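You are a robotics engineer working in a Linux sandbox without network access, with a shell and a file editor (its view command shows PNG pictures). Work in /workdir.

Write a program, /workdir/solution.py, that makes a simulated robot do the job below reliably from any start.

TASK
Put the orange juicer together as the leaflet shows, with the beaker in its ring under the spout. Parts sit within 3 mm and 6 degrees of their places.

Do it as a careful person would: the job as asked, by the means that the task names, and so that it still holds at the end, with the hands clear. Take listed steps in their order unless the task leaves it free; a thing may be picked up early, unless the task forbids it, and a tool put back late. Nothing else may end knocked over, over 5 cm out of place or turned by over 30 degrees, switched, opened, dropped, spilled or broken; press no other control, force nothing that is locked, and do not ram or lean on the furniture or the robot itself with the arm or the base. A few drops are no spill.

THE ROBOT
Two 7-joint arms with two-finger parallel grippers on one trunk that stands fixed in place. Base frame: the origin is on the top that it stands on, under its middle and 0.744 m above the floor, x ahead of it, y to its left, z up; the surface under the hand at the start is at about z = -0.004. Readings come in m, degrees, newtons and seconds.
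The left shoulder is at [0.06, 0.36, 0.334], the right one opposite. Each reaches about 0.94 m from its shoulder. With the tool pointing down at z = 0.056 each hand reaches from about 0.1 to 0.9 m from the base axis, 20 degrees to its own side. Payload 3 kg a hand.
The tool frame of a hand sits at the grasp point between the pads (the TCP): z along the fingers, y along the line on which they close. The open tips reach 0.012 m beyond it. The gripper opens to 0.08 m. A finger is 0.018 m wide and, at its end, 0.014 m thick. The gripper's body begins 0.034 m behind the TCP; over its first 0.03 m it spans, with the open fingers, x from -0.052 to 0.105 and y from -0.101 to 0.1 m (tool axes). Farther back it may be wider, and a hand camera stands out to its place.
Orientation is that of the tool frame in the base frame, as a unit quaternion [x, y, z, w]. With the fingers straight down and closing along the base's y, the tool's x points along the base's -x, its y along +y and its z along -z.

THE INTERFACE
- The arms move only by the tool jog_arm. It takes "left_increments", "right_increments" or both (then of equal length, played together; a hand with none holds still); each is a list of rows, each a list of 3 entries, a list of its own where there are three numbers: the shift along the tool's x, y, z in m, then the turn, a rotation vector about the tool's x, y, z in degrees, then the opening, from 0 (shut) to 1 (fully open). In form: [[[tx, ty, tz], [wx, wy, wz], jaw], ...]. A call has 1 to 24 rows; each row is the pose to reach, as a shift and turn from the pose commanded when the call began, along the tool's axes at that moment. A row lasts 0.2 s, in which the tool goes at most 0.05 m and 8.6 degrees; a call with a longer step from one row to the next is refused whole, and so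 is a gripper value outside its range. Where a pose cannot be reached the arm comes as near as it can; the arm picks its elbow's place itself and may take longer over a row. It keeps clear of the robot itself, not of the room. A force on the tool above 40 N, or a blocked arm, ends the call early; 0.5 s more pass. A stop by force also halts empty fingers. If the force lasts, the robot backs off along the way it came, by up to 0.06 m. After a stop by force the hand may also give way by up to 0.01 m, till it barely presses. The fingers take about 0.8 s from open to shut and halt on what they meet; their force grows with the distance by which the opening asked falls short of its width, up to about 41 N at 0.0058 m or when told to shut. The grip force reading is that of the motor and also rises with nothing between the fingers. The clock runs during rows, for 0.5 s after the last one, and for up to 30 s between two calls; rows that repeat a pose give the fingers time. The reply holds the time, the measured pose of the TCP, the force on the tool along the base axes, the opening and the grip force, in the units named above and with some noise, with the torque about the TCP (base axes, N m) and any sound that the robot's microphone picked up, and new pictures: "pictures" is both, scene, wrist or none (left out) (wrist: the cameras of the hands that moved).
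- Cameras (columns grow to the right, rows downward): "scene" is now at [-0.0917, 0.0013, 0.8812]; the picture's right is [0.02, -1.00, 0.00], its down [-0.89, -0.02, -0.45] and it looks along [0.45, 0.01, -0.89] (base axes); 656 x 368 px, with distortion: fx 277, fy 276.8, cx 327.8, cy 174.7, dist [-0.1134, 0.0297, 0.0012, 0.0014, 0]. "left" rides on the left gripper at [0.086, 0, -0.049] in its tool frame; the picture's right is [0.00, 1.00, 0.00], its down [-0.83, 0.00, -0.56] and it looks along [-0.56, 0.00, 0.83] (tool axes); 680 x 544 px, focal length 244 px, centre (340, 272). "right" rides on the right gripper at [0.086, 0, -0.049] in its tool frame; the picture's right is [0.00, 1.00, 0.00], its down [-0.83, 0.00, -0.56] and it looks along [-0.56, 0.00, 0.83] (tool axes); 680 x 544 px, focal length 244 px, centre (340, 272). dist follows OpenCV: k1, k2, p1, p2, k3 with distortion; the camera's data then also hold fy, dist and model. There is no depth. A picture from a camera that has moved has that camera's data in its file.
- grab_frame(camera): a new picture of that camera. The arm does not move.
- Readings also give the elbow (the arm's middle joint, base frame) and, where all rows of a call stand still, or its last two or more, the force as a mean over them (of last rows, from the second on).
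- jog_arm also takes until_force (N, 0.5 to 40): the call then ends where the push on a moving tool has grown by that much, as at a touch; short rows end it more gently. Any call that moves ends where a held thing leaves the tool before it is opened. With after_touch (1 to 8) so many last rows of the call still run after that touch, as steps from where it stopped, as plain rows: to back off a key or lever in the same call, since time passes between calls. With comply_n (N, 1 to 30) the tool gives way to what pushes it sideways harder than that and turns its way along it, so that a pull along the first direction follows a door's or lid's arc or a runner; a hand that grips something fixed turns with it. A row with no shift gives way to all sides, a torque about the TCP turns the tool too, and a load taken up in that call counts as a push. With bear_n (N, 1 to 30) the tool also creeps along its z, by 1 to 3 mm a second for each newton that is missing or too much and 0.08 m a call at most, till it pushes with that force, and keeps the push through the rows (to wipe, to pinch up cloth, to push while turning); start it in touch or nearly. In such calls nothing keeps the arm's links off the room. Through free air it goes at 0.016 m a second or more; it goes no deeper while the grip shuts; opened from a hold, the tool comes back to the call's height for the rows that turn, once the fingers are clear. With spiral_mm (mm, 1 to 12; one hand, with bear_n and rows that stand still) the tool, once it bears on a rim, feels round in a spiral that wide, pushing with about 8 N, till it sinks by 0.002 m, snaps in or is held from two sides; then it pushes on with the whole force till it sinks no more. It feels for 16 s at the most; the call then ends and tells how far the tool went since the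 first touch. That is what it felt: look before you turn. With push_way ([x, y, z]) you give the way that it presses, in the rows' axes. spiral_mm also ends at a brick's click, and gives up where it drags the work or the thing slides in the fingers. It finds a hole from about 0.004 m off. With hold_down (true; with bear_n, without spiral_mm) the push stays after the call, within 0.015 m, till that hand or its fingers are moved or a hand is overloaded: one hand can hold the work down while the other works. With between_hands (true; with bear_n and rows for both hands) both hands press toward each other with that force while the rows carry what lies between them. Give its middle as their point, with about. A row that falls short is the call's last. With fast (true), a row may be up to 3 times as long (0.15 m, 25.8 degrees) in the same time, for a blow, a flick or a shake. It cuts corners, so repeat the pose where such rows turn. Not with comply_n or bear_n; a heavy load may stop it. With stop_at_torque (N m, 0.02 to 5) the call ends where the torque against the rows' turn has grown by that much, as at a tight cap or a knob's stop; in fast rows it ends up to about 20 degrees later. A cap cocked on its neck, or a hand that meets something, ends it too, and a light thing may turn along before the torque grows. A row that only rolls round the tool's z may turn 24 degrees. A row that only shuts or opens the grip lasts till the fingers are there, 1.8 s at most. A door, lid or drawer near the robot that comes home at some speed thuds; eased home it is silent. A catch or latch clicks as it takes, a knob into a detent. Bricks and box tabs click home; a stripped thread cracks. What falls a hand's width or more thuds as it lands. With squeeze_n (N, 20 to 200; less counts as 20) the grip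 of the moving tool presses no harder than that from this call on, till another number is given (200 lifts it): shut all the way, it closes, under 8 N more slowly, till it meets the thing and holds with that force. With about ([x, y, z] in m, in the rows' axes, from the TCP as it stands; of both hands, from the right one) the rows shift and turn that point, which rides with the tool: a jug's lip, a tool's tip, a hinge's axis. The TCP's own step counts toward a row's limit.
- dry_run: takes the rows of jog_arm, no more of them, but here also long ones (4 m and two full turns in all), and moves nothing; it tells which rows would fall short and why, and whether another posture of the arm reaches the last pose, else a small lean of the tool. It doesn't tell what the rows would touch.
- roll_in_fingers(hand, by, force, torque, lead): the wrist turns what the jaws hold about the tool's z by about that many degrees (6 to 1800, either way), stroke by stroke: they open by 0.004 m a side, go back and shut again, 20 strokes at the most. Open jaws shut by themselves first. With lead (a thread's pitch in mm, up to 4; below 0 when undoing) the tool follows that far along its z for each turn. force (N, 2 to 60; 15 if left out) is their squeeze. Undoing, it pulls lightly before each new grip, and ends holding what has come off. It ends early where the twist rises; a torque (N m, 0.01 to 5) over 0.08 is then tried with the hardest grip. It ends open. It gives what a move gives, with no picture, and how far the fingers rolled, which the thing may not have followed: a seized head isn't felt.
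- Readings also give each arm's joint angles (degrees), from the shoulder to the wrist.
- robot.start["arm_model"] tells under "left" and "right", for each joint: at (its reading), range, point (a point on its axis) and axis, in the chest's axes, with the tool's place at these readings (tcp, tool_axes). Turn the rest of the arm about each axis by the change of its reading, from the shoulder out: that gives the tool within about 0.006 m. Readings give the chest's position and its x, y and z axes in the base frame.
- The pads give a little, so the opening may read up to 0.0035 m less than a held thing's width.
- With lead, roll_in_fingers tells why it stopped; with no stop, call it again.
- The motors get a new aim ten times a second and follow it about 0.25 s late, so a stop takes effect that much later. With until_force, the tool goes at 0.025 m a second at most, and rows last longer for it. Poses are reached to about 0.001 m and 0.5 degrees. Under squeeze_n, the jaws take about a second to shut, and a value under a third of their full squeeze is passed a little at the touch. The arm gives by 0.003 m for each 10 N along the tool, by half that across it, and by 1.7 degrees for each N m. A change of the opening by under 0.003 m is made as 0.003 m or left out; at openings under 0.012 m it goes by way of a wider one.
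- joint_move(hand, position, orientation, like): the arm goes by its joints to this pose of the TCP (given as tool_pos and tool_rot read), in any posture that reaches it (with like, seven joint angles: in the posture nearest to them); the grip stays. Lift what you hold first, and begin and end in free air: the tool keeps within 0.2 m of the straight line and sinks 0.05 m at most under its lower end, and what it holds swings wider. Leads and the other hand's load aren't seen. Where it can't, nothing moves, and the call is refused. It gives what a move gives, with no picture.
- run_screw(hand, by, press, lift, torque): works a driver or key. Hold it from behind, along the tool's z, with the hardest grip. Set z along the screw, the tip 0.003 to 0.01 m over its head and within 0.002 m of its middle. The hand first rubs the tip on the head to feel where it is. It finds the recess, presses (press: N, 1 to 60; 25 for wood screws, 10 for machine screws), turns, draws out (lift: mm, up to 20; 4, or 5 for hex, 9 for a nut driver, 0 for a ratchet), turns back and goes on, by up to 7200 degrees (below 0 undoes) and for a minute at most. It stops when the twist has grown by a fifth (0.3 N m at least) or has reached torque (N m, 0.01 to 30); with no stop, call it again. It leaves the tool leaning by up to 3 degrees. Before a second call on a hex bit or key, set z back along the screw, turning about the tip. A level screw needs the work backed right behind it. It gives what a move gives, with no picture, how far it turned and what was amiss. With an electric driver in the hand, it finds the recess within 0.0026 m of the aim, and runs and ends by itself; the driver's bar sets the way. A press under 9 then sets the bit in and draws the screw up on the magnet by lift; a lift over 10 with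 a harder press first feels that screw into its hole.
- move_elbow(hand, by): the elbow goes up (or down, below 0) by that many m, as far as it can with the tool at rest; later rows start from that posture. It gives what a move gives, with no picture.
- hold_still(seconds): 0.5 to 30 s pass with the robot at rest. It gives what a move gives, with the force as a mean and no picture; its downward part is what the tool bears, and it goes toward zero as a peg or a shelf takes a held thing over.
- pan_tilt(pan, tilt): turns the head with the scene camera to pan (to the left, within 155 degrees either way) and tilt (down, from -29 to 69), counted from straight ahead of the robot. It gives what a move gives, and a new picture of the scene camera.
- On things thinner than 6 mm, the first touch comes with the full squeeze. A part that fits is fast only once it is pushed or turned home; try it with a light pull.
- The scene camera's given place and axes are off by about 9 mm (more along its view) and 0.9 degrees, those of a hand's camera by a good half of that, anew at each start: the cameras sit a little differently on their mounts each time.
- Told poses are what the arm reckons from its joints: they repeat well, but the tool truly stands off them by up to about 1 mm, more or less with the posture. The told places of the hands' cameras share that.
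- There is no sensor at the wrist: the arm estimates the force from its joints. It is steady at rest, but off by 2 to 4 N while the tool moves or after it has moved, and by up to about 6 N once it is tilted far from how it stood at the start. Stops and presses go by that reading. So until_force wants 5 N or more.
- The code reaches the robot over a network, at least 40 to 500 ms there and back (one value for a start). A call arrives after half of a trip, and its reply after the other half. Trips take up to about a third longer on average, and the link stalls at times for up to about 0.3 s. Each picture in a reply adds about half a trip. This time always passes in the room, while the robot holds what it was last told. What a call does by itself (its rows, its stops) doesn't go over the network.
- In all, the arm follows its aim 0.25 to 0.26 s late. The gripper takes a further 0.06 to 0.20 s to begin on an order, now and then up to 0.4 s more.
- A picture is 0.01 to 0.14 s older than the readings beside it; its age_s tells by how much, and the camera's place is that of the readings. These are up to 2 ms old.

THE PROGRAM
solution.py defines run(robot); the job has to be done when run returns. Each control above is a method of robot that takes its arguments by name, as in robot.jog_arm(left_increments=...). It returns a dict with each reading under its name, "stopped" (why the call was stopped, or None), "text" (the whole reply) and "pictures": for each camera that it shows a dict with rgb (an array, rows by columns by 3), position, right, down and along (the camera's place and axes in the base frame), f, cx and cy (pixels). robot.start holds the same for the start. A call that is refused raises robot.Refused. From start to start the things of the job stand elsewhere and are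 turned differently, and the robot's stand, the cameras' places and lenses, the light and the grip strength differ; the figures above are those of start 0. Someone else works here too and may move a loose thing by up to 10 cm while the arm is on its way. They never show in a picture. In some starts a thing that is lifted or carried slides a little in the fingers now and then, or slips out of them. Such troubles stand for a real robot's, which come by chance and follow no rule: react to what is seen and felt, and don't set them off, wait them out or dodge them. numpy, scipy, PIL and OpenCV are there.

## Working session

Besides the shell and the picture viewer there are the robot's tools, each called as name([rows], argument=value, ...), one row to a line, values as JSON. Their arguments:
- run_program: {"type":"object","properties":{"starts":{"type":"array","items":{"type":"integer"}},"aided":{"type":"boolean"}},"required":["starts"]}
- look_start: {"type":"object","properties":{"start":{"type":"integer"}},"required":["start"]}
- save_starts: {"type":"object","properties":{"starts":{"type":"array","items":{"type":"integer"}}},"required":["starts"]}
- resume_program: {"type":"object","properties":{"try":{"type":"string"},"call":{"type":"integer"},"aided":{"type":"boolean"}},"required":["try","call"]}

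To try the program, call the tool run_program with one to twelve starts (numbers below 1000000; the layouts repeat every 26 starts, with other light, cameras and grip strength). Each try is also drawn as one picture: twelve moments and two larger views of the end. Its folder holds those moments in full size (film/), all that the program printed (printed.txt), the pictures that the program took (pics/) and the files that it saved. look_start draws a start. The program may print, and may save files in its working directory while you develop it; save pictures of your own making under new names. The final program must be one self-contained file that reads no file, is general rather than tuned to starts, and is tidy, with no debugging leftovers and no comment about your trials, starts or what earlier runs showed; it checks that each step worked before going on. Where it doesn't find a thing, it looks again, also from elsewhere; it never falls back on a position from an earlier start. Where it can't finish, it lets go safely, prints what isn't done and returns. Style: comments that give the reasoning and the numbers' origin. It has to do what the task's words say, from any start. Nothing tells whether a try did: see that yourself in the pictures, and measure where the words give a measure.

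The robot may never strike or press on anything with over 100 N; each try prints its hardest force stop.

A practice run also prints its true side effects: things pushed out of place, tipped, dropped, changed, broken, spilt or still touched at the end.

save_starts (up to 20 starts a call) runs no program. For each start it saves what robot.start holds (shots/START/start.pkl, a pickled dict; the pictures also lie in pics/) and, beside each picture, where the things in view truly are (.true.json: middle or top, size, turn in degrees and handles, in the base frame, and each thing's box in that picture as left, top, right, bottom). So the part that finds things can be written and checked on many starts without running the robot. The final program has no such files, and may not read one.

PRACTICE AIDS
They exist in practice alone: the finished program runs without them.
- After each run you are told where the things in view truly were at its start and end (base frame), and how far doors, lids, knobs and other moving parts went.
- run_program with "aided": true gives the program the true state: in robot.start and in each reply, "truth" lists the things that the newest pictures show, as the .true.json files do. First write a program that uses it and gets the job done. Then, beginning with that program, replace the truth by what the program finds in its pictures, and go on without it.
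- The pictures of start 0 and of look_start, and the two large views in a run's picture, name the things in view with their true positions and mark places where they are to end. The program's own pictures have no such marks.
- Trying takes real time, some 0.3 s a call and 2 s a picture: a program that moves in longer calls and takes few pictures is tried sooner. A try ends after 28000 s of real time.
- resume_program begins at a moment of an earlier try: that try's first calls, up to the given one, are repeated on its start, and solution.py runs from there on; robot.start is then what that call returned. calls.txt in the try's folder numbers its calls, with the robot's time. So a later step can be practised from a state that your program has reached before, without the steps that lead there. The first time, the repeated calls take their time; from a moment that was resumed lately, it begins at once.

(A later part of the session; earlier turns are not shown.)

```bash
cd /workdir/dev; cat src/60_vision.py src/65_world.py
```

```text
# ---------------------------------------------------------------------------
# Seeing: shapes are searched for, and then fitted to, the edges in calibrated pictures
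# ---------------------------------------------------------------------------
@dataclass
class Body:
    shape: Shape
    frame: np.ndarray


def sampled(image, pixels):
    """The image's values at pixel positions (rows, columns, 2)."""
    return cv2.remap(image, pixels.astype(np.float32, copy=False), None, cv2.INTER_LINEAR)


class View:
    """A picture of a hand's camera. The arm's mount corrects where the camera is said to be."""
    PALM_ROW = 470  # the gripper's body may cover the picture below this row

    def __init__(self, arm, picture):
        self.arm, self.tool = arm, arm.tool
        axes = Rotation.from_matrix(np.array([picture[key] for key in ("right", "down", "along")]).T)
        self.told = pose(picture["position"], axes.as_matrix())
        self.focal = float(picture["f"])
        self.centre = np.float32([picture["cx"], picture["cy"]]) - 0.5  # counted from the first pixel's middle
        self.image = cv2.GaussianBlur(picture["rgb"].astype(np.float32), (0, 0), 0.7)
        self.fingers = [Body(FINGER, self.tool @ upright(0, 0, 0, turn) @ pose((0, arm.width / 2, 0)))
                        for turn in (0, 180)]
        self.foreground = list(self.fingers)  # and what they hold
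        across, down = (cv2.Scharr(self.image, -1, *order, scale=1 / 32) for order in ((1, 0), (0, 1)))
        energy = (across ** 2 + down ** 2).sum(2)
        self.grain = max(float(np.sqrt(np.median(energy))), 0.7)
        # Each edge's direction as a vector at twice its angle; it has length 1 at any edge well above the grain.
        self.directions = (np.dstack([(across ** 2 - down ** 2).sum(2), 2 * (across * down).sum(2)])
                           / (energy + (2.5 * self.grain) ** 2)[..., None])
        self.open = np.zeros(energy.shape, np.uint8)
        self.open[3:self.PALM_ROW, 3:-3] = 1

    @property
    def frame(self):
        return self.told @ self.arm.mount

    def pixels(self, local):
        """Where points given in the camera's axes lie in the picture."""
        return local[..., :2] * (self.focal / np.maximum(local[..., 2:], 0.01)) + self.centre

    def shows(self, pixels):
        column, row = np.clip(pixels.round().astype(int), 0, np.array(self.open.shape[::-1]) - 1).T
        return self.open[row, column] > 0

    def unexplained(self, bodies):
        """The same view with the edges of some bodies blanked out, which leaves what else lies on them."""
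        view = copy(self)
        view.open = self.open.copy()
        for body in bodies:
            local, normals, _ = self.outline(body, bodies)
            half = normals @ [[0, 1], [-1, 0]] * 0.003 * self.focal / local[:, 2:]
            strokes = self.pixels(local)[:, None] + np.stack([-half, half], 1)
            cv2.polylines(view.open, strokes.round().astype(np.int32), False, 0, 3)
        return view

    def without(self, bodies):
        """The same view with the foreground and some bodies blanked out, which leaves the rest of the table."""
        view = copy(self)
        view.open, view.foreground = self.open.copy(), []
        for body in list(bodies) + self.foreground:
            for corners in body.shape.corners:
                pixels = self.pixels(placed(inverse(self.frame) @ body.frame, corners))
                cv2.fillConvexPoly(view.open, cv2.convexHull(pixels.round().astype(np.int32)), 0)
        view.open = cv2.erode(view.open, np.ones((5, 5), np.uint8))
        return view

    def outline(self, body, others=()):
        """The visible edge pieces of a body: their points in the camera's axes, their normals
        in the picture, and weights that grow with their lengths there."""
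        edges, camera = body.shape.edges, self.frame
        to_camera = inverse(camera) @ body.frame
        eye = inverse(to_camera)[:3, 3]
        front = (np.einsum("nkj,nj->nk", edges["faces"], eye - edges["point"]) > 0).sum(1)
        weight = np.where(front == 1, np.where(edges["clear"], np.maximum(edges["crease"], 0.5), 1),
                          edges["crease"] * ((front == 2) | edges["clear"]))
        edges, weight = edges[weight > 0], weight[weight > 0]
        local = placed(to_camera, edges["point"])
        along = self.pixels(local + edges["along"] @ to_camera[:3, :3].T) - self.pixels(local)
        seen = np.flatnonzero(local[:, Z] > 0.03)
        lifted = edges["point"] + 0.0006 * unit(edges["faces"].sum(1))  # clear of the edge's own solid
        for other in [body] + [other for other in others if other is not body]:
            to_other = inverse(other.frame) @ body.frame
            seen = seen[~other.shape.hides(placed(to_other, lifted[seen]), placed(to_other, eye))]
        weight = weight * np.minimum(np.linalg.norm(along, axis=1), 8)
        return local[seen], unit(along[seen] @ [[0, 1], [-1, 0]]), weight[seen]

    def nearest_edges(self, pixels, normals, reach):
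        """How far along its normal an edge lies from each pixel, and how sure (0 to 1) that is.

        All edges within about the reach have a say, the nearer and clearer ones more.
        """
        steps = 0.5 * np.arange(-int(5 * reach) - 3, int(5 * reach) + 4)
        line = pixels[:, None] + steps[:, None] * normals[:, None]
        aside = 1.2 * normals[:, None] @ [[0, 1], [-1, 0]]
        left, middle, right = (sampled(self.image, line + k * aside) for k in (-1, 0, 1))
        colours = (left + middle + right) / 3
        slope = np.linalg.norm(colours[:, 2:] - colours[:, :-2], axis=2)
        askew = np.linalg.norm(left - right, axis=2)[:, 2:-2] / 2.4
        before, here, after = slope[:, :-2], slope[:, 1:-1], slope[:, 2:]
        offsets = steps[2:-2] + np.clip(0.25 * (before - after) / np.minimum(before - 2 * here + after, -1e-6), -0.3, 0.3)
        clearness = (here > before) * (here >= after) * here ** 2 / (here ** 2 + (3 * self.grain) ** 2 + (2.5 * askew) ** 2)
        says = clearness ** 2 * np.exp(-0.5 * (offsets / reach) ** 2)
        return (says * offsets).sum(1) / (says.sum(1) + 1e-9), says.max(1)

    def equations(self, body, others, reach):
        """Weighted rows (slopes by a twist of the camera's axes, miss in pixels) for a body's edges."""
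        local, normals, weight = self.outline(body, list(others) + self.foreground)
        inside = self.shows(self.pixels(local))
        local, normals, weight = local[inside], normals[inside], weight[inside]
        if not len(local):
            return np.zeros((0, 6)), np.zeros(0), np.zeros(2)
        miss, sure = self.nearest_edges(self.pixels(local), normals, reach)
        slope = np.c_[normals, -(normals * local[:, :2]).sum(1) / local[:, Z]] * self.focal / local[:, 2:]
        # Neighbouring pieces share their errors: 6 pixels of edge count as one measurement.
        root = np.sqrt(weight / 6 * sure) / reach
        return np.c_[slope, np.cross(local, slope)] * root[:, None], miss * root, np.array([weight @ sure, weight.sum()])


def twist_change(frame):
    """The matrix that turns a twist along a frame's own axes into one along its parent's."""
    axes = frame[:3, :3]
    return np.block([[axes, np.cross(frame[:3, 3], axes.T).T], [np.zeros((3, 3)), axes]])


def leeway(aside, up, lean, turn):
    """Standard deviations of a twist, from metres and degrees."""
    return np.array([aside, aside, up, *np.radians([lean, lean, turn])])


MOUNT_ERROR = leeway(0.0035, 0.006, 0.4, 0.4)  # from the data sheet; z is along the view
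REACHES = (2.5, 2.0, 1.5, 1.5, 1.0, 1.0, 0.7, 0.7, 0.7)  # pixels, from one round of a fit to the next
SCAN_SAMPLES = 64  # points along an outline


def fit(views, shape, frame, others, pivot, sigmas):
    """Move a shape onto the edges in the views, by a twist of the pivot that stays within the sigmas.

    Returns the share of the outline that lies right on edges, and the new frame. The share tells near
    misses apart better than a scan's score does; under 200 pixels of outline, it is discounted by half.
    """
    now, offset = pivot, inverse(pivot) @ frame
    for reach in REACHES:
        normal, pull, tally = np.diag(sigmas ** -2.0), -twist_between(pivot, now) / sigmas ** 2, 0
        for view in views:
            slopes, miss, found = view.equations(Body(shape, now @ offset), others, reach)
            slopes = slopes @ twist_change(inverse(view.frame) @ now)
            normal, pull, tally = normal + slopes.T @ slopes, pull + slopes.T @ miss, tally + found
        now = nudged(now, np.linalg.solve(normal, pull))
    return tally[0] / (tally[1] + 200), now @ offset


def calibrate(arm, views, bodies, reaches):
    """Fit the camera's mount, the table's height and the bodies' places on it, all at once.

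    Views from all round tell the mount's turn and its shift across the tool; the finger tips
    tell its shift along the tool.
    """
    prior = np.concatenate([MOUNT_ERROR, [0.01], np.tile([0.05, 0.05, 0.5], len(bodies))]) ** -2.0
    for reach in reaches:
        normal, pull = np.diag(prior), np.zeros(len(prior))
        pull[:6] = -twist_between(np.eye(4), arm.mount) * prior[:6]
        for view in views:
            for k, body in enumerate(bodies + view.fingers):
                slopes, miss, _ = view.equations(body, bodies, reach)
                rows = np.zeros((len(miss), len(prior)))
                rows[:, :6] = -slopes
                if k < len(bodies):
                    own = slopes @ twist_change(inverse(view.frame) @ body.frame)
                    rows[:, [7 + 3 * k, 8 + 3 * k, 6, 9 + 3 * k]] = own[:, [0, 1, 2, 5]]
                normal, pull = normal + rows.T @ rows, pull + rows.T @ miss
        step = np.linalg.solve(normal, pull)
        arm.mount = nudged(arm.mount, step[:6])
        for body, (x, y, turn) in zip(bodies, step[7:].reshape(-1, 3)):
            body.frame = body.frame @ upright(x, y, step[6], np.degrees(turn))


def scan(views, shape, frames, shifts, others=(), blur=1.5, doubt=1):
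    """Scores (frames, shifts), from 0 to about 1, of how well the views show the shape so placed.

    The outline is worked out once for each frame, so the shifts have to be a few centimetres at most.
    The more doubt, the more a place loses where little of the outline can be seen.
    """
    total, seen = np.zeros((2, len(frames), len(shifts)))
    for view in views:
        directions = cv2.GaussianBlur(view.directions * view.open[..., None], (0, 0), blur) * float(np.hypot(1, blur / 1.5))
        moves = (shifts @ view.frame[:3, :3]).astype(np.float32)
        for k, frame in enumerate(frames):
            local, normals, weight = view.outline(Body(shape, frame), list(others) + view.foreground)
            if len(local) < 3:
                continue
            chosen = np.searchsorted(np.cumsum(weight), (np.arange(SCAN_SAMPLES) + 0.5) / SCAN_SAMPLES * weight.sum())
            pixels = view.pixels(local[chosen].astype(np.float32) + moves[:, None])
            wanted = np.c_[normals[:, 0] ** 2 - normals[:, 1] ** 2, 2 * normals.prod(1)][chosen]
            share = np.sqrt(weight.sum()) / SCAN_SAMPLES
            total[k] += share * (sampled(directions, pixels).reshape(len(shifts), -1) @ np.float32(wanted.ravel()))
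            seen[k] += share * sampled(view.open, pixels).sum(1)
    return total / (seen + 2 + doubt * len(views))


def score_at(views, shape, frame, others=()):
    return scan(views, shape, [frame], np.zeros((1, 3)), others, blur=1)[0, 0]


def grid(half, step, heights=(0.0,)):
    """Shifts over a square."""
    line = step * np.arange(-round(half / step), round(half / step) + 1)
    return np.stack(np.meshgrid(line, line, heights), -1).reshape(-1, 3)


def cube(half, step):
    return grid(half, step, np.unique(grid(half, step)))


def best(pairs):
    """The (score, frame) pair with the highest score."""
    return max(pairs, key=lambda pair: pair[0])


def best_places(views, shape, frames, shifts, others=(), count=1, free=None, **options):
    """The best few (score, frame) pairs of a scan, at least 0.015 m apart and where free allows."""
    scores = scan(views, shape, frames, shifts, others, **options)
    places = np.array(frames)[:, None, :3, 3] + shifts
    if free:
        scores[~free(places)] = -1
    found = []
    for _ in range(count):
        k, i = np.unravel_index(scores.argmax(), scores.shape)
        found.append((scores[k, i], shifted(frames[k], shifts[i])))
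        scores[np.linalg.norm(places - places[k, i], axis=2) < 0.015] = -1
    return found


def best_place(*arguments, **options):
    return best_places(*arguments, **options)[0][1]


def mount_from_fingers(views):
    """A first guess of a camera's mount: the shift that brings the finger tips onto their edges."""
    shifts = grid(0.0096, 0.0008, np.arange(-0.016, 0.016, 0.0012))
    scores = sum(scan([view], FINGER, [finger.frame for finger in view.fingers], shifts @ view.frame[:3, :3].T).sum(0)
                 for view in views)
    return pose(-shifts[scores.argmax()])


# ---------------------------------------------------------------------------
# The juicer, and what is known of where its parts are
# ---------------------------------------------------------------------------
@dataclass(frozen=True)
class Part:
    name: str
    seat: np.ndarray  # its place in the base's frame
    entry: float  # the height over its seat at which the fit begins
    lift: float  # a height over its seat at which it clears all that is below
    grip: float  # the height over its foot at which the jaws take it
    opening: float
    width: float  # what the jaws read when they hold it
    rocking: float = 15  # a tilt from which it surely rocks back onto its foot
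    lying: tuple = ()  # the other tilts at which it rests on a table


PARTS = {part.name: part for part in (  # in the leaflet's order; step 1 is the base itself
    Part("beaker", raised(RING, 0.0103), 0.006, 0.115, 0.070, 0.076, 0.057, 15, (88, 180)),
    Part("spindle", pose(0.100 * UP), 0.016, 0.055, 0.055, 0.04, 0.012, 2, (90,)),
    Part("bowl", pose(0.1003 * UP), 0.017, 0.095, 0.039, 0.03, 0.004),
    Part("strainer", pose(0.122 * UP), 0.048, 0.08, 0.018, 0.055, 0.031),
    Part("lemon cone", pose(0.138 * UP), 0.032, 0.06, 0.017, 0.06, 0.041, 35, (113,)),
    Part("orange cone", pose(0.141 * UP), 0.04, 0.07, 0.023, 0.075, 0.056, 35, (119,)),
    Part("cover", pose(0.137 * UP), 0.009, 0.085, 0.083, 0.05, 0.025))}
BASE = Part("base", np.eye(4), 0, 0.07, 0.1145, 0.05, 0.024)  # drawn along by its boss, should it stand in the way
PERIODS = {"base": 360, "bowl": 360, "leaflet": 360, "holder": 90, "spindle": 60}  # the rest is round
IN_HOLDER = pose(0.005 * UP)  # where the spindle waits

# The room that each thing takes up: (y, half x, half y, border, bottom, top, wall) of upright prisms, in mm.
BULK = {
    "base": [(-40, 46, 86, 20, 0, 16), (0, 0, 0, 64, 0, 55), (0, 0, 0, 61, 0, 101), (0, 0, 0, 14, 0, 116),
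< truncated lines 281-285 >
..."bowl": [(0, 0, 0, 68, 0, 45, 3.5), (-83, 10, 16, 0, 0, 12), (0, 0, 0, 18, 0, 21)],
    "strainer": [(0, 0, 0, 63, 0, 11), (0, 0, 0, 16, 0, 16)],
    "lemon cone": [(0, 0, 0, 27, 0, 3), (0, 0, 0, 21, 0, 28), (0, 0, 0, 15, 0, 43)],
    "orange cone": [(0, 0, 0, 29, 0, 33), (0, 0, 0, 22, 0, 54)],
    "cover": [(0, 0, 0, 69, 0, 12), (0, 0, 0, 62, 0, 55), (0, 0, 0, 50, 0, 66), (0, 0, 0, 13, 0, 88)],
}
WALL_FOOT = lines(((0, -600, 0), (0, 600, 0)), step=15)
ON_TABLE = leeway(0.003, 1e-6, 1e-4, 2.5)  # a thing that stands can only slide and turn
LOOSE = leeway(0.002, 0.002, 3, 3)
TABLE_TILES = [(x, y) for x in np.arange(0, 0.71, 0.1) for y in np.arange(-0.5, 0.61, 0.1)]  # the arms' reach


def bulk(name, frame):
    if name == "leaflet":  # the board, the table under it, and the leg that props it up
        return [prism(frame @ BOARD, 0.21, 0.003, 0, 0, 0.3), prism(frame, 0.21, 0.09, 0, 0, 0.015),
                prism(frame @ pose((0, 0.096, 0), rot(X, 9)), 0.21, 0.003, 0, 0, 0.268)]
    return [prism(frame @ pose((0, MM * y, 0)), *MM * np.array(sizes)) for y, *sizes in BULK[name]]


def balls_round(name, frame=np.eye(4)):
    """Small balls all over a thing's edges, about 0.02 m apart."""
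    points = SHAPES[name].edges["point"]
    points = points[np.unique((points / 0.02).round(), axis=0, return_index=True)[1]]
    return np.c_[placed(frame, points), np.full(len(points), 0.005)]


def middle(name, frame=np.eye(4)):
    """A thing's frame, shifted along its axis to half its height."""
    return frame @ pose(SHAPES[name].edges["point"][:, Z].max() / 2 * UP)


def heights(name, frame):
    """The heights of a thing's lowest and highest point."""
    z = placed(frame, SHAPES[name].edges["point"])[:, Z]
    return z.min(), z.max()


def attitudes(part):
    """The ways in which a part rests on a level top, in one list for each tilt; the slim spindle needs finer steps."""
    yaws = range(0, 180, 7) if part.name == "spindle" else range(0, 360, 15)
    return [[rot(Z, yaw) @ rot(Y, tilt) for yaw in (yaws if tilt % 180 else [0])] for tilt in (0,) + part.lying]


def turned(frame, yaw):
    """The frame turned about the vertical through its origin."""
    return pose(frame[:3, 3], rot(Z, yaw) @ frame[:3, :3])


class World:
    SEEN = 0.3  # bare table and other things score up to about 0.25 in a scan, the thing itself 0.45 or more

    def __init__(self):
        self.bodies = {}
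        self.installed = []
        self.table = -0.004
        self.wall = None

    def frame(self, name):
        return self.bodies[name].frame

    def seat(self, part):
        """Where a part belongs. The cover goes into the bowl, which has 2 mm of play on the base."""
        seat = self.frame("base") @ part.seat
        if part.name == "cover":
            seat[:2, 3] = self.frame("bowl")[:2, 3]
        return upright(*seat[:3, 3], yaw_of(seat))

    def group(self, name):
        """A thing with all that it carries."""
        if name == "base":
            return [name] + self.installed
        if name == "holder" and {name, "spindle"} <= set(self.bodies) and np.linalg.norm(
                (inverse(self.frame(name) @ IN_HOLDER) @ self.frame("spindle"))[:3, 3]) < 0.006:
            return [name, "spindle"]
        return [name]

    def carrier(self, name):
        """The thing by which another is best found."""
        return "holder" if name in self.group("holder") else name

    def stacked_at(self, frame):
        """The parts that the fingers reach into or over at a place."""
        return [name for name in PARTS if name in self.bodies and apart(self.frame(name), frame) < 0.01]

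    def others(self, names):
        return [body for name, body in self.bodies.items() if name not in names]

    def things(self, without=()):
        return [piece for name, body in self.bodies.items() if name not in without for piece in bulk(name, body.frame)]

    def wall_prism(self):
        return prism(self.wall @ pose((0.495, 0, 0)), 0.5, 2, 0, 0, 1.5)

    def room(self):
        """Table, wall and the sides of the work place. Until they are found, a safe guess of all that may stand there."""
        sides = [prism(upright(0, y, 0), 2, 0.5, 0, 0, 1.5) for y in (-1.5, 1.5)]
        if self.wall is None:
            return sides + [prism(np.eye(4), 2, 2, 0, -0.1, 0.2), prism(upright(1.06, 0, 0), 0.5, 2, 0, 0, 1.5),
                            prism(upright(0.7, 0.3, 0), 0.2, 0.5, 0, 0, 0.28)]
        return sides + [prism(np.eye(4), 2, 2, 0, -0.1, self.table - 0.003),
                        self.wall_prism(),
                        prism(upright(0, -1.2, 0), 2, 0.53, 0, 0, 0.1)]  # what lies on the next table

    def room_round(self, name, frames):
        """How far a thing would be from all else, at each of some frames."""
        rest = self.things(self.group(name)) + TRUNK + [self.wall_prism()]
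        return ball_clearance(rest, frames[:, :3, 3], frames[:, :3, :3], balls_round(name)).min(1)

    def shape(self, name):
        """The shape of a thing with all that it carries."""
        shape = SHAPES[name]
        for carried in self.group(name)[1:]:
            shape += SHAPES[carried].at(inverse(self.frame(name)) @ self.frame(carried))
        return shape

    def put(self, name, frame):
        for carried in self.group(name)[1:]:
            self.bodies[carried].frame = frame @ inverse(self.frame(name)) @ self.frame(carried)
        self.bodies[name] = Body(SHAPES[name], frame)

    def on_table(self, name, frame):
        """The frame, let down till the thing touches the table."""
        return raised(frame, self.table - (heights(name, frame)[0] if tilt_of(frame) > 0.1 else frame[Z, 3]))

    def is_level(self, name, frame):
        """Whether a thing stands upright, on the table or where it belongs."""
        feet = [0.0, IN_HOLDER[Z, 3], PARTS.get(name, BASE).seat[Z, 3]]
        return tilt_of(frame) < 0.1 and np.abs(frame[Z, 3] - self.table - feet).min() < 1e-4

    def refine(self, name, views, frame):
        """(score, frame) of the best fit close to a frame."""
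        shape, others = self.shape(name), self.others(self.group(name))
        turns = range(-30, 30, 5) if name == "spindle" else (-2, 0, 2) if name in PERIODS else (0,)
        frame = best_place(views, shape, [frame @ upright(0, 0, 0, turn) for turn in turns], grid(0.004, 0.0008), others)
        sigmas = ON_TABLE if self.is_level(name, frame) else LOOSE
        frame = fit(views, shape, frame, others, middle(name, frame), sigmas)[1]
        return score_at(views, shape, frame, others), frame

    def settle(self, name, views, frame):
        """(share, frame) of the best fit within about 0.015 m and 25 degrees of a part's frame."""
        centre = middle(name)
        shape, others, frame = SHAPES[name].at(inverse(centre)), self.others([name]), frame @ centre
        is_round = shape.edges["round"]
        for swing, reach, blur in ((12, 0.009, 2.5), (8, 0.0045, 2), (4, 0.003, 1.5)):
            frames = [frame @ pose(axes=rot(X, a) @ rot(Y, b)) for a, b, _ in grid(swing, swing)]
            frame = best_place(views, shape.only(is_round == is_round.any()), frames, cube(reach, reach / 3), others,
                               blur=blur, doubt=15)
        if name in PERIODS:
            frames = [frame @ upright(0, 0, 0, turn) for turn in range(0, PERIODS[name], 4)]
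            frame = best_place(views, shape.only(~is_round), frames, grid(0, 1), others)
        share, frame = fit(views, shape, frame, others, frame, LOOSE)
        return share, frame @ inverse(centre)

    def level(self, name, views, frame):
        """(share, frame) of the best fit with the part upright on the table, which is likelier than a slight tilt."""
        frame = upright(*middle(name, frame)[:2, 3], self.table, yaw_of(frame))
        share, frame = fit(views, SHAPES[name], frame, self.others([name]), frame, ON_TABLE)
        return 1.2 * share, frame

    def hunt(self, name, views, tiles, near):
        """(score, frame) of a part that may lie anyhow: on some tiles of the table, or on things near a place."""
        centre, others = middle(name), self.others([name])
        is_round = SHAPES[name].edges["round"]
        shape = SHAPES[name].only(is_round == is_round.any()).at(inverse(centre))
        fixed = TRUNK + [self.wall_prism(), prism(self.frame("leaflet"), 0.21, 0.1, 0.015, 0, 0.1)]
        solid = fixed + self.things([name, "beaker", "cover"])
        options = dict(count=3, doubt=15, free=lambda places: gaps(solid, places).min(-1) > -0.003)
        fresh = [view.unexplained(others) for view in views]
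        bare = [view.without(others) for view in fresh]
        plain = [view.without([self.bodies["leaflet"]]) for view in fresh]
        places = []
        for group in attitudes(PARTS[name]):
            height = middle(name, self.on_table(name, pose(axes=group[0])))[Z, 3]
            step = 0.004 if len(group) > 1 else 0.002
            frames = [pose((x, y, height), axes) for x, y in tiles for axes in group]
            places += best_places(bare, shape, frames, grid(0.048, step), blur=500 * step, **options)
            frames = [pose((*near, height + level), axes) for level in (0.03, 0.09, 0.15) for axes in group]
            shifts = grid(0.072, 1.5 * step, np.arange(-0.027, 0.03, 1.5 * step))
            places += best_places(plain, shape, frames, shifts, blur=625 * step, **options)
        found = [self.settle(name, fresh, frame @ inverse(centre)) for _, frame in places]
        found += [self.level(name, fresh, frame) for _, frame in found
                  if tilt_of(frame) < 15 and frame[Z, 3] < self.table + 0.01]
        self.found = found
        frame = best(found)[1]
        return score_at(fresh, SHAPES[name], frame, others), frame

    def search(self, name, views, tiles, levels=(0.0,)):
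        """(score, frame) of the best place for an upright thing on the free parts of some tiles of the table.

        Where a thing has a round body, that is found first, and then its yaw by the rest of it.
        """
        shape, group = self.shape(name), self.group(name)
        others, is_round = self.others(group), shape.edges["round"]
        taken = self.things(group) + [(frame, (*size[:5], -0.025)) for frame, size in TRUNK]  # without its margin
        body, yaws = (shape.only(is_round), [0]) if is_round.any() else (shape, range(0, PERIODS[name], 23))
        radius = MM * max(max(row[1], row[3]) for row in BULK[name])
        places = best_places([view.without(others) for view in views], body,
                             [upright(x, y, self.table, yaw) for x, y in tiles for yaw in yaws],
                             grid(0.048, 0.004), blur=1.5 + (len(levels) > 1), count=3,
                             free=lambda places: gaps(taken, places + 0.008 * UP).min(-1) > radius - 0.01)
        found = []
        for _, frame in places:
            frame = best_place(views, body, [frame], grid(0.006, 0.0015, levels), others)
            if name in PERIODS:
                frames = [turned(frame, yaw) for yaw in range(0, PERIODS[name], 3)]
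                frame = best_place(views, shape.only(~is_round), frames, grid(0, 1), others)
            found.append(self.refine(name, views, frame))
        return best(found)

    def follow(self, name, views, tiles=None):
        """Find a thing where it was or, since someone may have moved it, nearby. False if it isn't seen."""
        score, frame = self.refine(name, views, self.frame(name))
        if score < 0.7:
            other_score, other_frame = self.search(name, views, tiles or grid(0.1, 0.1)[:, :2] + frame[:2, 3])
            if other_score > max(1.25 * score, self.SEEN + 0.1):
                score, frame = other_score, other_frame
        if score > self.SEEN:
            self.put(name, frame)
        return score > self.SEEN

    def in_plain_view(self, name, view):
        body = Body(self.shape(name), self.frame(name))
        local, _, weight = view.outline(body, self.others(self.group(name)) + view.foreground)
        return weight @ view.shows(view.pixels(local)) > 0.7 * view.outline(body)[2].sum()

    def find_surroundings(self, views):
        """The leaflet stands at the back and faces the robot; the wall meets the table behind everything."""
        leaflet = SHAPES["leaflet"]
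        frames = [upright(x, y, self.table, yaw) for x in (0.5, 0.7) for y in np.arange(-0.5, 0.61, 0.2)
                  for yaw in range(-122, -57, 4)]
        score, frame = max((best_places(views, leaflet, [turned(frame, yaw) for yaw in range(-3, 4)],
                                        grid(0.012, 0.002), blur=1)[0]
                            for _, frame in best_places(views, leaflet, frames, grid(0.1, 0.008), blur=2.5, count=12)),
                           key=lambda pair: pair[0])
        if score < 0.5:
            raise Trouble("the leaflet is not to be seen")
        self.put("leaflet", frame)
        frames = [upright(x, 0, self.table, yaw) for x in (0.55, 0.65, 0.75, 0.85) for yaw in np.arange(-27, 27.1, 0.75)]
        score, wall = best_places(views, WALL_FOOT, frames, np.outer(np.arange(-0.05, 0.05, 0.003), (1, 0, 0)),
                                  self.others(()), blur=2)[0]
        if score < self.SEEN:
            raise Trouble("the wall is not to be seen")
        return wall

    def calibrate(self, views, reaches):
        """Calibrate each hand's camera on all that has been found; the arms agree on the table's height."""
        levels = []
        for arm in dict.fromkeys(view.arm for view in views):
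            bodies = [body for name, body in self.bodies.items() if name != "leaflet"]
            calibrate(arm, [view for view in views if view.arm is arm], bodies, reaches)
            levels.append(self.frame("base")[2, 3])
        self.table = np.mean(levels)
        for body in self.bodies.values():
            body.frame = raised(body.frame, self.table - levels[-1])

    def discover(self, views):
        """Find everything, large things first, so that their edges don't pass for small ones."""
        self.bodies = {}
        for arm in dict.fromkeys(view.arm for view in views):
            arm.mount = mount_from_fingers([view for view in views if view.arm is arm])
        score, base = self.search("base", views, TABLE_TILES, levels=np.arange(-0.012, 0.013, 0.003))
        if score < self.SEEN:
            raise Trouble("the base is not to be seen")
        self.put("base", base)
        self.calibrate(views, (3, 3) + REACHES)
        wall = self.find_surroundings(views)
        for name in ("bowl", "strainer", "cover", "orange cone", "lemon cone", "holder", "beaker"):
            score, frame = self.search(name, views, TABLE_TILES)
            if score < self.SEEN:
                raise Trouble(f"the {name} is not to be seen")
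            self.put(name, frame)
        self.calibrate(views, REACHES[2:])
        self.put("spindle", self.frame("holder") @ IN_HOLDER)
        self.wall = wall
```

```bash
cd /workdir/dev; sed -n 28,38p src/65_world.py; cat src/68_plans.py src/70_mover.py
```

```text
# The room that each thing takes up: (y, half x, half y, border, bottom, top, wall) of upright prisms, in mm.
BULK = {
    "base": [(-40, 46, 86, 20, 0, 16), (0, 0, 0, 64, 0, 55), (0, 0, 0, 61, 0, 101), (0, 0, 0, 14, 0, 116),
             (-67, 16, 10, 0, 90, 113)],
    "beaker": [(0, 0, 0, 29, 0, 75)],
    "spindle": [(0, 0, 0, 7, 0, 70)],
    "holder": [(0, 30, 30, 0, 0, 24)],
    "bowl": [(0, 0, 0, 68, 0, 45, 3.5), (-83, 10, 16, 0, 0, 12), (0, 0, 0, 18, 0, 21)],
    "strainer": [(0, 0, 0, 63, 0, 11), (0, 0, 0, 16, 0, 16)],
    "lemon cone": [(0, 0, 0, 27, 0, 3), (0, 0, 0, 21, 0, 28), (0, 0, 0, 15, 0, 43)],
# ---------------------------------------------------------------------------
# Grips, and the ways to a part and to its seat. Costs are in points; an easy way has about one.
# ---------------------------------------------------------------------------
HOVER = 0.07  # from this height over a grip, the camera sees the part and all within 0.1 m of it
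BOWL_WALL = 0.0665  # radius of the middle of the wall
# Turns, one after the other, by which a keyed part feels for its fit. The steps are smaller than the
# play; the lemon cone's hexagonal hole can't be seen, so its steps cover all 60 degrees.
FEELING_TURNS = {"lemon cone": (8, 8, 8, 6, -38, -8, -8), "spindle": (5, -10, 15, -20), "bowl": (2.5, -5, 7.5, -10)}


def downward(yaw, pitch=0.0):
    return rot(Z, yaw) @ FINGERS_DOWN @ rot(Y, pitch)


def grips(part, pitch):
    """Tool poses in the part's frame. The bowl is too wide for the jaws, so they take its wall, away from the spout."""
    corner = np.abs(rot(Y, pitch)[Z]) @ (0.009, 0, 0.012)  # how far a finger tip reaches below the TCP
    height = part.grip + corner - 0.012
    if part.name == "bowl":
        return [upright(0, 0, 0, bearing) @ pose((0, BOWL_WALL, height), downward(flip, pitch))
                for bearing in range(-135, 136, 15) for flip in (0, 180)]
    if part.name == "base":
        return [pose(height * UP, downward(yaw, pitch)) for yaw in range(30, 360, 60)]
    return [pose(height * UP, downward(90, pitch))]


def alike(part, frame):
    """Frames in which the part fills the same room."""
    return [frame @ upright(0, 0, 0, turn) for turn in range(0, 360, PERIODS.get(part.name, 5))]


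def ways_to_pick(part, frame, grip):
    """The spout tells the bowl's yaw, so it should point to the camera's side, where the wall doesn't hide it."""
    cost = 0.5 * (1 + grip[Y, X]) * (part.name == "bowl")
    if part.name == "base":  # the pads should push it, and not draw it along by friction
        cost = 2 * abs(unit(part.seat[:3, 3]) @ grip[:3, X])
    return [([raised(same @ grip, HOVER), same @ grip], cost) for same in alike(part, frame)]


def way_in(part, seat):
    """From the seat to the place over it. The beaker comes from outside, since the fork all but touches its rim."""
    return part.lift * UP - 0.012 * seat[:3, Y] * (part.name == "beaker")


def ways_to_seat(part, seat, grip):
    """The ring tells the base's yaw, so it should lie on the camera's side, where the part doesn't hide it."""
    tools = [same @ grip for same in alike(part, seat)]
    return [([shifted(tool, way_in(part, seat)), tool], 0.3 * (1 + tool[:3, X] @ seat[:3, Y])) for tool in tools]


def swept_balls(part, grip):
    """Balls round the room that the hand needs to turn a part in its seat and to let go."""
    hand, turns = hand_balls(part.opening), np.cumsum((0,) + FEELING_TURNS.get(part.name, ()))
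    return np.vstack([np.c_[placed(inverse(grip) @ upright(0, 0, 0, turn) @ grip, hand[:, :3]), hand[:, 3]]
                      for turn in {turns.min(), 0, turns.max()}])


def palm_fits(tool, prisms):
    """Whether the hand's body stays off the parts that its fingers reach into; their bulk is a little generous."""
    return ball_clearance(prisms, tool[:3, 3], tool[:3, :3], HAND_BALLS).min() > 0


# ---------------------------------------------------------------------------
# Getting about and looking
# ---------------------------------------------------------------------------
PARK = np.array([-130.0, -8, 0, 132, 0, 56, 0])  # the hand hangs beside the table, out of the other arm's way
CARRY_HEIGHT = 0.13  # clears the base, the tallest thing that someone may move into the way
SURVEY_HEIGHT = 0.31  # clears the finished juicer and the leaflet
MOVED = 0.008  # a thing that is this far from where it was last seen has been moved


class Mover(Arm):
    """An arm that gets about without touching anything, and looks at things."""

    def __init__(self, link, side, world):
        super().__init__(link, side)
        self.world, self.other = world, None
        self.rng = np.random.default_rng(0)

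    def obstacles(self, without=(), parked=False):
        return (TRUNK + arm_prisms(self.other.side, PARK if parked else self.other.joints)
                + self.world.room() + self.world.things(without))

    @property
    def balls(self):
        return hand_balls(self.width, self.part and balls_round(self.part.name, inverse(self.grip)))

    def advance(self, joints):
        """Go toward a posture; True on arrival.

        The robot refuses some clear joint moves: long ones with a load, and those that begin or
        end close to its body. Then the arm goes part of the way, by a short jog if need be.
        """
        start, tool = self.joints, tool_pose(self.side, joints)
        if not any(self.hop(start + share * (joints - start)) for share in (1, 0.6, 0.3)):
            share = 1 / max(1, np.abs(joints - start).max() / 20, np.linalg.norm((tool - self.tool)[:3, 3]) / 0.06)
            self.slide(tool_pose(self.side, start + share * (joints - start)), until_force=15)
        return self.is_at(tool, 0.006) and np.abs(self.joints - joints).max() < 15

    def travel(self, goal):
        """Go to a posture through free air, with a new route whenever the arm ends up elsewhere than planned."""
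        for _ in range(10):
            start = self.joints
            hops = Router(self.side, start, goal, self.obstacles(), self.balls, CARRY_HEIGHT, 60, self.rng).route()
            if hops is None or all(map(self.advance, hops)) or np.abs(self.joints - start).max() < 1:
                break
        return self.is_at(tool_pose(self.side, goal), 0.006)

    def go(self, ways, without=(), hand=None):
        """Go to the beginning of the best of some ways that the robot agrees to; False if there is none."""
        hand = self.balls if hand is None else hand
        return any(self.travel(approach.joints) and (len(approach.tools) == 1 or self.can_slide(approach.tools[1:]))
                   for approach in find_approaches(self.side, ways, self.obstacles(without), hand, self.joints, count=4))

    def move(self, tool, **options):
        """A straight move that has to arrive."""
        stopped = self.slide(tool, **options)
        if not self.is_at(tool):
            raise Trouble(f"the {self.side} hand did not arrive: {stopped or 'out of reach'}")

    def rise(self, height):
        self.slide(raised(self.tool, height))

    def park(self):
        if not self.is_at(tool_pose(self.side, PARK), 0.02) and not self.travel(PARK):
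            raise Trouble(f"the {self.side} arm finds no way to the side")

    def look(self):
        """A picture is a little older than its readings, so the arm comes to rest first."""
        self.call("hold_still", seconds=0.5)
        view = View(self, self.call("grab_frame", camera=self.side)["pictures"][self.side])
        if self.part:
            self.measure_grip(view)
            view.foreground.append(Body(SHAPES[self.part.name], self.held))
        return view

    def measure_grip(self, view):
        """Between flat pads a part can slide along them and swing about the line of closing, and little else."""
        shape, tool = SHAPES[self.part.name], self.tool
        swings = [tool @ pose(axes=rot(Y, angle)) @ inverse(self.grip) for angle in range(-16, 17, 2)]
        slides = grid(0.012, 0.001)[:, [0, 2, 1]]
        slides = slides[np.abs(slides[:, X]) < 0.0045] @ tool[:3, :3].T
        loose = self.part.name == "bowl"
        sigmas = np.array([0.0015, 0.0004, 0.0007, *np.radians([0.5 + 1.5 * loose, 1.5, 0.5 + loose])])
        sigmas *= 0.15 if self.part.name == "spindle" else 1
        fits = []
        for trust, frame in ((1.25, self.held), (1, best_places([view], shape, swings, slides, blur=2)[0][1])):
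            body = Body(shape, frame)
            fit([view], [body], (), tool, sigmas)
            fits.append((trust * score_at([view], shape, body.frame), body.frame))
        self.grip = inverse(max(fits, key=lambda pair: pair[0])[1]) @ tool
        return fits

    def look_round(self, x, y):
        """Views of a place from four sides. The hand's own place varies too, or the calibration couldn't tell its yaw."""
        views, sign = [], np.sign(SHOULDER[self.side][Y])
        for yaw, back in ((90, -0.05), (0, 0.0), (-90, 0.05), (180, 0.0)):
            axes = downward(sign * yaw, 10)
            ways = [([pose((x, y, SURVEY_HEIGHT) + back * axes[:, X] * (1, 1, 0) + shift, axes)], 30 * np.linalg.norm(shift))
                    for shift in grid(0.12, 0.06, (0, 0.06))]
            if self.go(ways):
                views.append(self.look())
        return views

    def has_stayed(self, name, views):
        """Look at a thing once more, and add the picture to the views. False if it has been moved."""
        world, view = self.world, self.look()
        before, carrier = world.frame(name), world.carrier(name)
        for neighbour in list(world.bodies):
            if (neighbour not in world.installed + [carrier, "leaflet", "spindle"]
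                    and apart(world.frame(neighbour), before) < 0.25 and world.in_plain_view(neighbour, view)):
                world.follow(neighbour, [view])
        if not world.follow(carrier, [view]):
            self.rise(0.05)
            around = self.look_round(*before[:2, 3])
            if not (around and world.follow(carrier, around)):
                raise Trouble(f"the {name} is not where it was")
            return False
        if apart(world.frame(name), before) > MOVED:
            return False
        views.append(view)
        for thing in dict.fromkeys((carrier, name)):
            world.put(thing, world.refine(thing, views, world.frame(thing))[1])
        return True
```

```bash
cd /workdir/dev; cat src/75_fitter.py src/80_job.py
```

```text
# ---------------------------------------------------------------------------
# Picking parts up and fitting them
# ---------------------------------------------------------------------------
SQUEEZE = 40  # N; all parts are rigid
TOUCH = 7  # N; the force reading is off by up to 4 N in motion
PRESS = 12  # N; the parts are loose fits
SEATED = 0.002  # a part that misses its seat stays at least 0.003 m too high


class Fitter(Mover):
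    """An arm that handles the parts."""

    def cost_to_pick(self, part, grip):
        frame = self.world.frame(part.name)
        if not palm_fits(grip, bulk(part.name, np.eye(4))):
            return np.inf
        found = find_approaches(self.side, ways_to_pick(part, frame, grip),
                                self.obstacles([part.name] + self.world.stacked_at(frame), parked=True),
                                hand_balls(part.opening), PARK)
        return found[0].cost if found else np.inf

    def cost_to_fit(self, part, grip):
        seat = self.world.seat(part)
        below = self.world.stacked_at(seat)
        if "bowl" in below and part.name != "bowl" and not palm_fits(seat @ grip, bulk("bowl", self.world.frame("bowl"))[:1]):
            return np.inf
        found = find_approaches(self.side, ways_to_seat(part, seat, grip), self.obstacles([part.name] + below, parked=True),
                                swept_balls(part, grip), PARK)
        return found[0].cost if found else np.inf

    def facing(self, part, frame, grip):
        """Of the frames in which the part fills the same room, the one that takes the least turn of the hand."""
        turn = yaw_of(inverse(frame) @ self.tool @ inverse(grip))
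        return frame @ upright(0, 0, 0, turn - (wrapped(turn, PERIODS[part.name]) if part.name in PERIODS else 0))

    def grasp(self, part, grip):
        """Shut the jaws on a part. False if it turned out to be elsewhere, which calls for a new plan."""
        world, name, views = self.world, part.name, []
        frame = world.frame(name)
        self.set_jaws(part.opening)
        if not self.go(ways_to_pick(part, frame, grip), [name] + world.stacked_at(frame)):
            raise Trouble(f"the {self.side} hand can't get to the {name}")
        clear = MM * max(row[-1] for row in BULK[name]) - part.grip + 0.02
        for height in (clear, 0, 0):
            if not self.has_stayed(name, views):
                self.rise(0.05 * bool(views))
                return False
            self.move(raised(self.facing(part, world.frame(name), grip) @ grip, height), until_force=10)
        frame = self.facing(part, world.frame(name), grip)
        self.set_jaws(0, squeeze_n=SQUEEZE)
        if abs(self.width - part.width) > 0.0012 + 0.04 * part.width:
            width = self.width
            self.set_jaws(part.opening)
            raise Trouble(f"the jaws shut to {width:.4f} m on the {name}")
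        slack = placed(inverse(frame @ grip), self.tool[:3, 3]) * (1, 0, 1)  # the jaws centre the part between them
        self.part, self.grip = part, grip @ pose(slack)
        return True

    def lift(self):
        del self.world.bodies[self.part.name]
        self.move(raised(self.tool, HOVER))
        self.look()

    def drag(self):
        """The base, at 2.4 kg, is too heavy to carry by its boss. The arm's spring takes most of its weight instead."""
        goal = self.world.seat(self.part) @ self.grip
        self.jog(self.rows([raised(self.tool, 0.007), raised(goal, 0.007), goal], 0.006))
        self.release(upright(*self.held[:2, 3], self.world.table, yaw_of(self.held)))
        self.has_stayed("base", [])

    def bring(self):
        """Carry the part to just over its seat, steering by pictures of both."""
        world, part = self.world, self.part
        for _ in range(4):
            seat = world.seat(part)
            if not self.go(ways_to_seat(part, seat, self.grip), world.stacked_at(seat), swept_balls(part, self.grip)):
                raise Trouble(f"the {self.side} hand can't bring the {part.name} to its seat")
            views = []
            for gap in (0.012, 0.003):
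                if not self.has_stayed("base", views):
                    self.rise(part.lift * bool(views))
                    break
                seat = world.seat(part)
                aside = way_in(part, seat) * (1, 1, 0) * (gap - 0.003) / 0.04
                self.move(shifted(self.facing(part, seat, self.grip) @ self.grip, aside + (part.entry + gap) * UP),
                          until_force=10)
            else:
                return
        raise Trouble("the base doesn't stay in its place")

    @property
    def height(self):
        """How far the held part is over its seat."""
        return self.held[Z, 3] - self.world.seat(self.part)[Z, 3]

    def lower(self, depth):
        self.slide(raised(self.tool, -depth - 0.008), step=0.01, until_force=TOUCH)

    def press(self, **options):
        self.stay(10, bear_n=PRESS, push_way=(-UP @ self.tool[:3, :3]).tolist(), **options)

    def insert(self):
        part = self.part
        for turn in (0,) + FEELING_TURNS.get(part.name, ()):
            if turn:
                self.rise(0.003)
                self.slide(turned(self.held, turn) @ self.grip, stop_at_torque=0.4)
            self.lower(self.height)
            if self.height > SEATED and not (part.name == "lemon cone" and 0.024 < self.height < 0.0302):
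                self.press(spiral_mm=3)
                self.lower(self.height)
            if self.height < SEATED:
                return self.press()
        raise Trouble(f"the {part.name} stays {self.height:.3f} m over its seat")

    def release(self, frame):
        part, self.part = self.part, None
        self.world.put(part.name, frame)
        self.set_jaws(part.opening)
        self.rise(HOVER)

    def fit_in(self):
        world, part = self.world, self.part
        for tries_left in (2, 1, 0):
            self.bring()
            try:
                self.insert()
                break
            except Trouble as trouble:
                if self.part:
                    self.rise(part.lift - self.height)
                if not (self.part and tries_left):
                    raise
                print(f"Trying again: {trouble}.")
        self.release(self.facing(part, world.seat(part), self.grip))
        world.installed.append(part.name)
        self.has_stayed("base", [])

    def set_down(self):
        """Stand the held part on a roomy spot, by preference in the middle, where both hands reach."""
        world = self.world
        middle = np.array([0.33, 0, world.table])
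        frames = np.array([upright(*middle + shift, yaw_of(self.held) + turn)
                           for shift in grid(0.3, 0.03) for turn in range(0, 360, 30)])
        room = world.room_round(self.part.name, frames)
        cost = 10 * np.linalg.norm(frames[:, :3, 3] - middle, axis=1) - 50 * np.minimum(room, 0.1)
        ways = [([raised(frames[k] @ self.grip, height) for height in (HOVER, 0.012)], cost[k])
                for k in np.argsort(cost)[:200] if room[k] > 0.01]
        if not self.go(ways):
            raise Trouble(f"there is no room to put the {self.part.name} down")
        self.lower(self.held[Z, 3] - world.table)
        self.release(upright(*self.held[:2, 3], world.table, yaw_of(self.held)))


# ---------------------------------------------------------------------------
# The job
# ---------------------------------------------------------------------------
SURVEYS = (((0.37, 0.13),), ((0.27, 0.06), (0.36, 0.32)), ((0.33, 0.0), (0.25, 0.2), (0.3, 0.45)))  # for the left hand
ATTEMPTS = 10
DETOUR = 5  # points for putting a part down and taking it again
CRAMPED = 12  # points at which hand or arm has only a few millimetres to spare


@dataclass
class Plan:
    cost: float
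    arm: Fitter = None
    grip: np.ndarray = None
    direct: bool = False  # whether that grip also serves at the seat


class Job:
    def __init__(self, robot):
        self.link, self.world = Link(robot), World()
        self.arms = left, right = [Fitter(self.link, side, self.world) for side in SIDES]
        left.other, right.other = right, left

    def survey(self, places):
        """Each hand in turn looks its half of the table over."""
        views = []
        for arm in self.arms:
            arm.other.park()
            arm.set_jaws(FULL_OPENING)
            for x, y in places:
                views += arm.look_round(x, y * np.sign(SHOULDER[arm.side][Y]))
        if not views:
            raise Trouble("the hands can't get over the table")
        return views

    def begin(self):
        """Draw the hands back from the wall, which isn't found yet, and look the table over."""
        for arm in self.arms:
            arm.hop(np.array([arm.joints[0], -28, 0, 146, 0, 62, arm.joints[6]]))
        for places in SURVEYS:
            try:
                return self.world.discover(self.survey(places))
            except Trouble as trouble:
                print(f"Looking again: {trouble}.")
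        raise Trouble("not everything was found")

    def plan(self, part, failed=()):
        """The best hand and grip for a part. The hand leans only as far as it has to, and shuns what has failed."""
        direct = detour = Plan(np.inf)
        least_to_fit = np.inf
        for lean in range(0, 91, 5):
            for arm in self.arms:
                for grip in (grip for pitch in {lean, -lean} for grip in grips(part, pitch)):
                    extra = lean / 12 + 0.5 * bool(lean) + sum(
                        3 * np.exp(-2 * np.linalg.norm(twist_between(grip, plan.grip))) for plan in failed if plan.arm is arm)
                    to_pick = arm.cost_to_pick(part, grip)
                    to_fit = arm.cost_to_fit(part, grip)
                    least_to_fit = min(least_to_fit, to_fit + extra + DETOUR)
                    if to_pick + to_fit + extra < direct.cost:
                        direct = Plan(to_pick + to_fit + extra, arm, grip, True)
                    if to_pick + extra < detour.cost:
                        detour = Plan(to_pick + extra, arm, grip)
            best = min(direct, replace(detour, cost=detour.cost + least_to_fit), key=lambda plan: plan.cost)
            if best.cost < 3.5 + lean / 7:
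                break
        return best

    def foresee(self, part, base):
        """The cost of a part's plan once its turn has come, with the base at some frame."""
        world, kept = self.world, self.world.bodies
        world.bodies = {name: copy(body) for name, body in kept.items()}
        world.put("base", base)
        for name in list(PARTS)[:list(PARTS).index(part.name)]:
            world.put(name, world.seat(PARTS[name]))
        cost = self.plan(part).cost
        world.bodies = kept
        return cost

    def make_room(self):
        """Think the whole job through. If the base stands where it leaves a hand no room, draw it aside."""
        world, base = self.world, self.world.frame("base")
        cramped = [part for part in PARTS.values() if part.name not in world.installed and self.foresee(part, base) > CRAMPED]
        if not cramped:
            return
        steps = [pose(length * rot(Z, bearing)[:, X]) for length in (0.05, 0.1) for bearing in range(0, 360, 30)]
        rooms = [world.room_round("base", np.array(in_steps([base, base @ step], 0.02)[1:])) for step in steps]
        for k in np.argsort([-room[-1] for room in rooms])[:10]:
            if rooms[k].min() > 0.01 and all(self.foresee(part, base @ steps[k]) < CRAMPED for part in cramped):
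                task = replace(BASE, seat=steps[k])
                plan = self.plan(task)
                if plan.direct:
                    plan.arm.other.park()
                    return plan.arm.drag() if plan.arm.grasp(task, plan.grip) else self.make_room()

    def find_fallen(self, arm, slip):
        world = self.world
        arm.set_jaws(FULL_OPENING)
        views = arm.look_round(*slip.frame[:2, 3])
        world.put(slip.name, upright(*slip.frame[:2, 3], world.table, yaw_of(slip.frame)))
        if not world.follow(slip.name, views):
            raise Trouble(f"the {slip.name} is lost")

    def handle(self, part):
        """Fit a part into its seat, or stand the base on a roomier spot."""
        failed = []
        for _ in range(ATTEMPTS):
            if "spindle" not in self.world.installed:
                self.make_room()
            plan = self.plan(part, failed)
            arm = plan.arm
            if plan.cost == np.inf:
                raise Trouble(f"no hand reaches the {part.name} and its seat")
            try:
                arm.other.park()
                if not arm.grasp(part, plan.grip):
                    continue
                arm.lift()
                if plan.direct:
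                    return arm.fit_in()
                arm.set_down()
                failed = []
            except Slip as slip:
                print(f"Trying again: {slip}.")
                arm.rise(0.1)
                self.find_fallen(arm, slip)
            except Trouble as trouble:
                print(f"Trying again: {trouble}.")
                failed.append(plan)
                arm.rise(0.05)
                if arm.part:
                    arm.set_down()
        raise Trouble(f"the {part.name} did not go in")


def run(robot):
    job = Job(robot)
    try:
        job.begin()
        for part in PARTS.values():
            job.handle(part)
        for arm in job.arms:
            arm.park()
        print("The juicer is put together.")
    except Trouble as trouble:
        print(f"Not done: {trouble}.")
```

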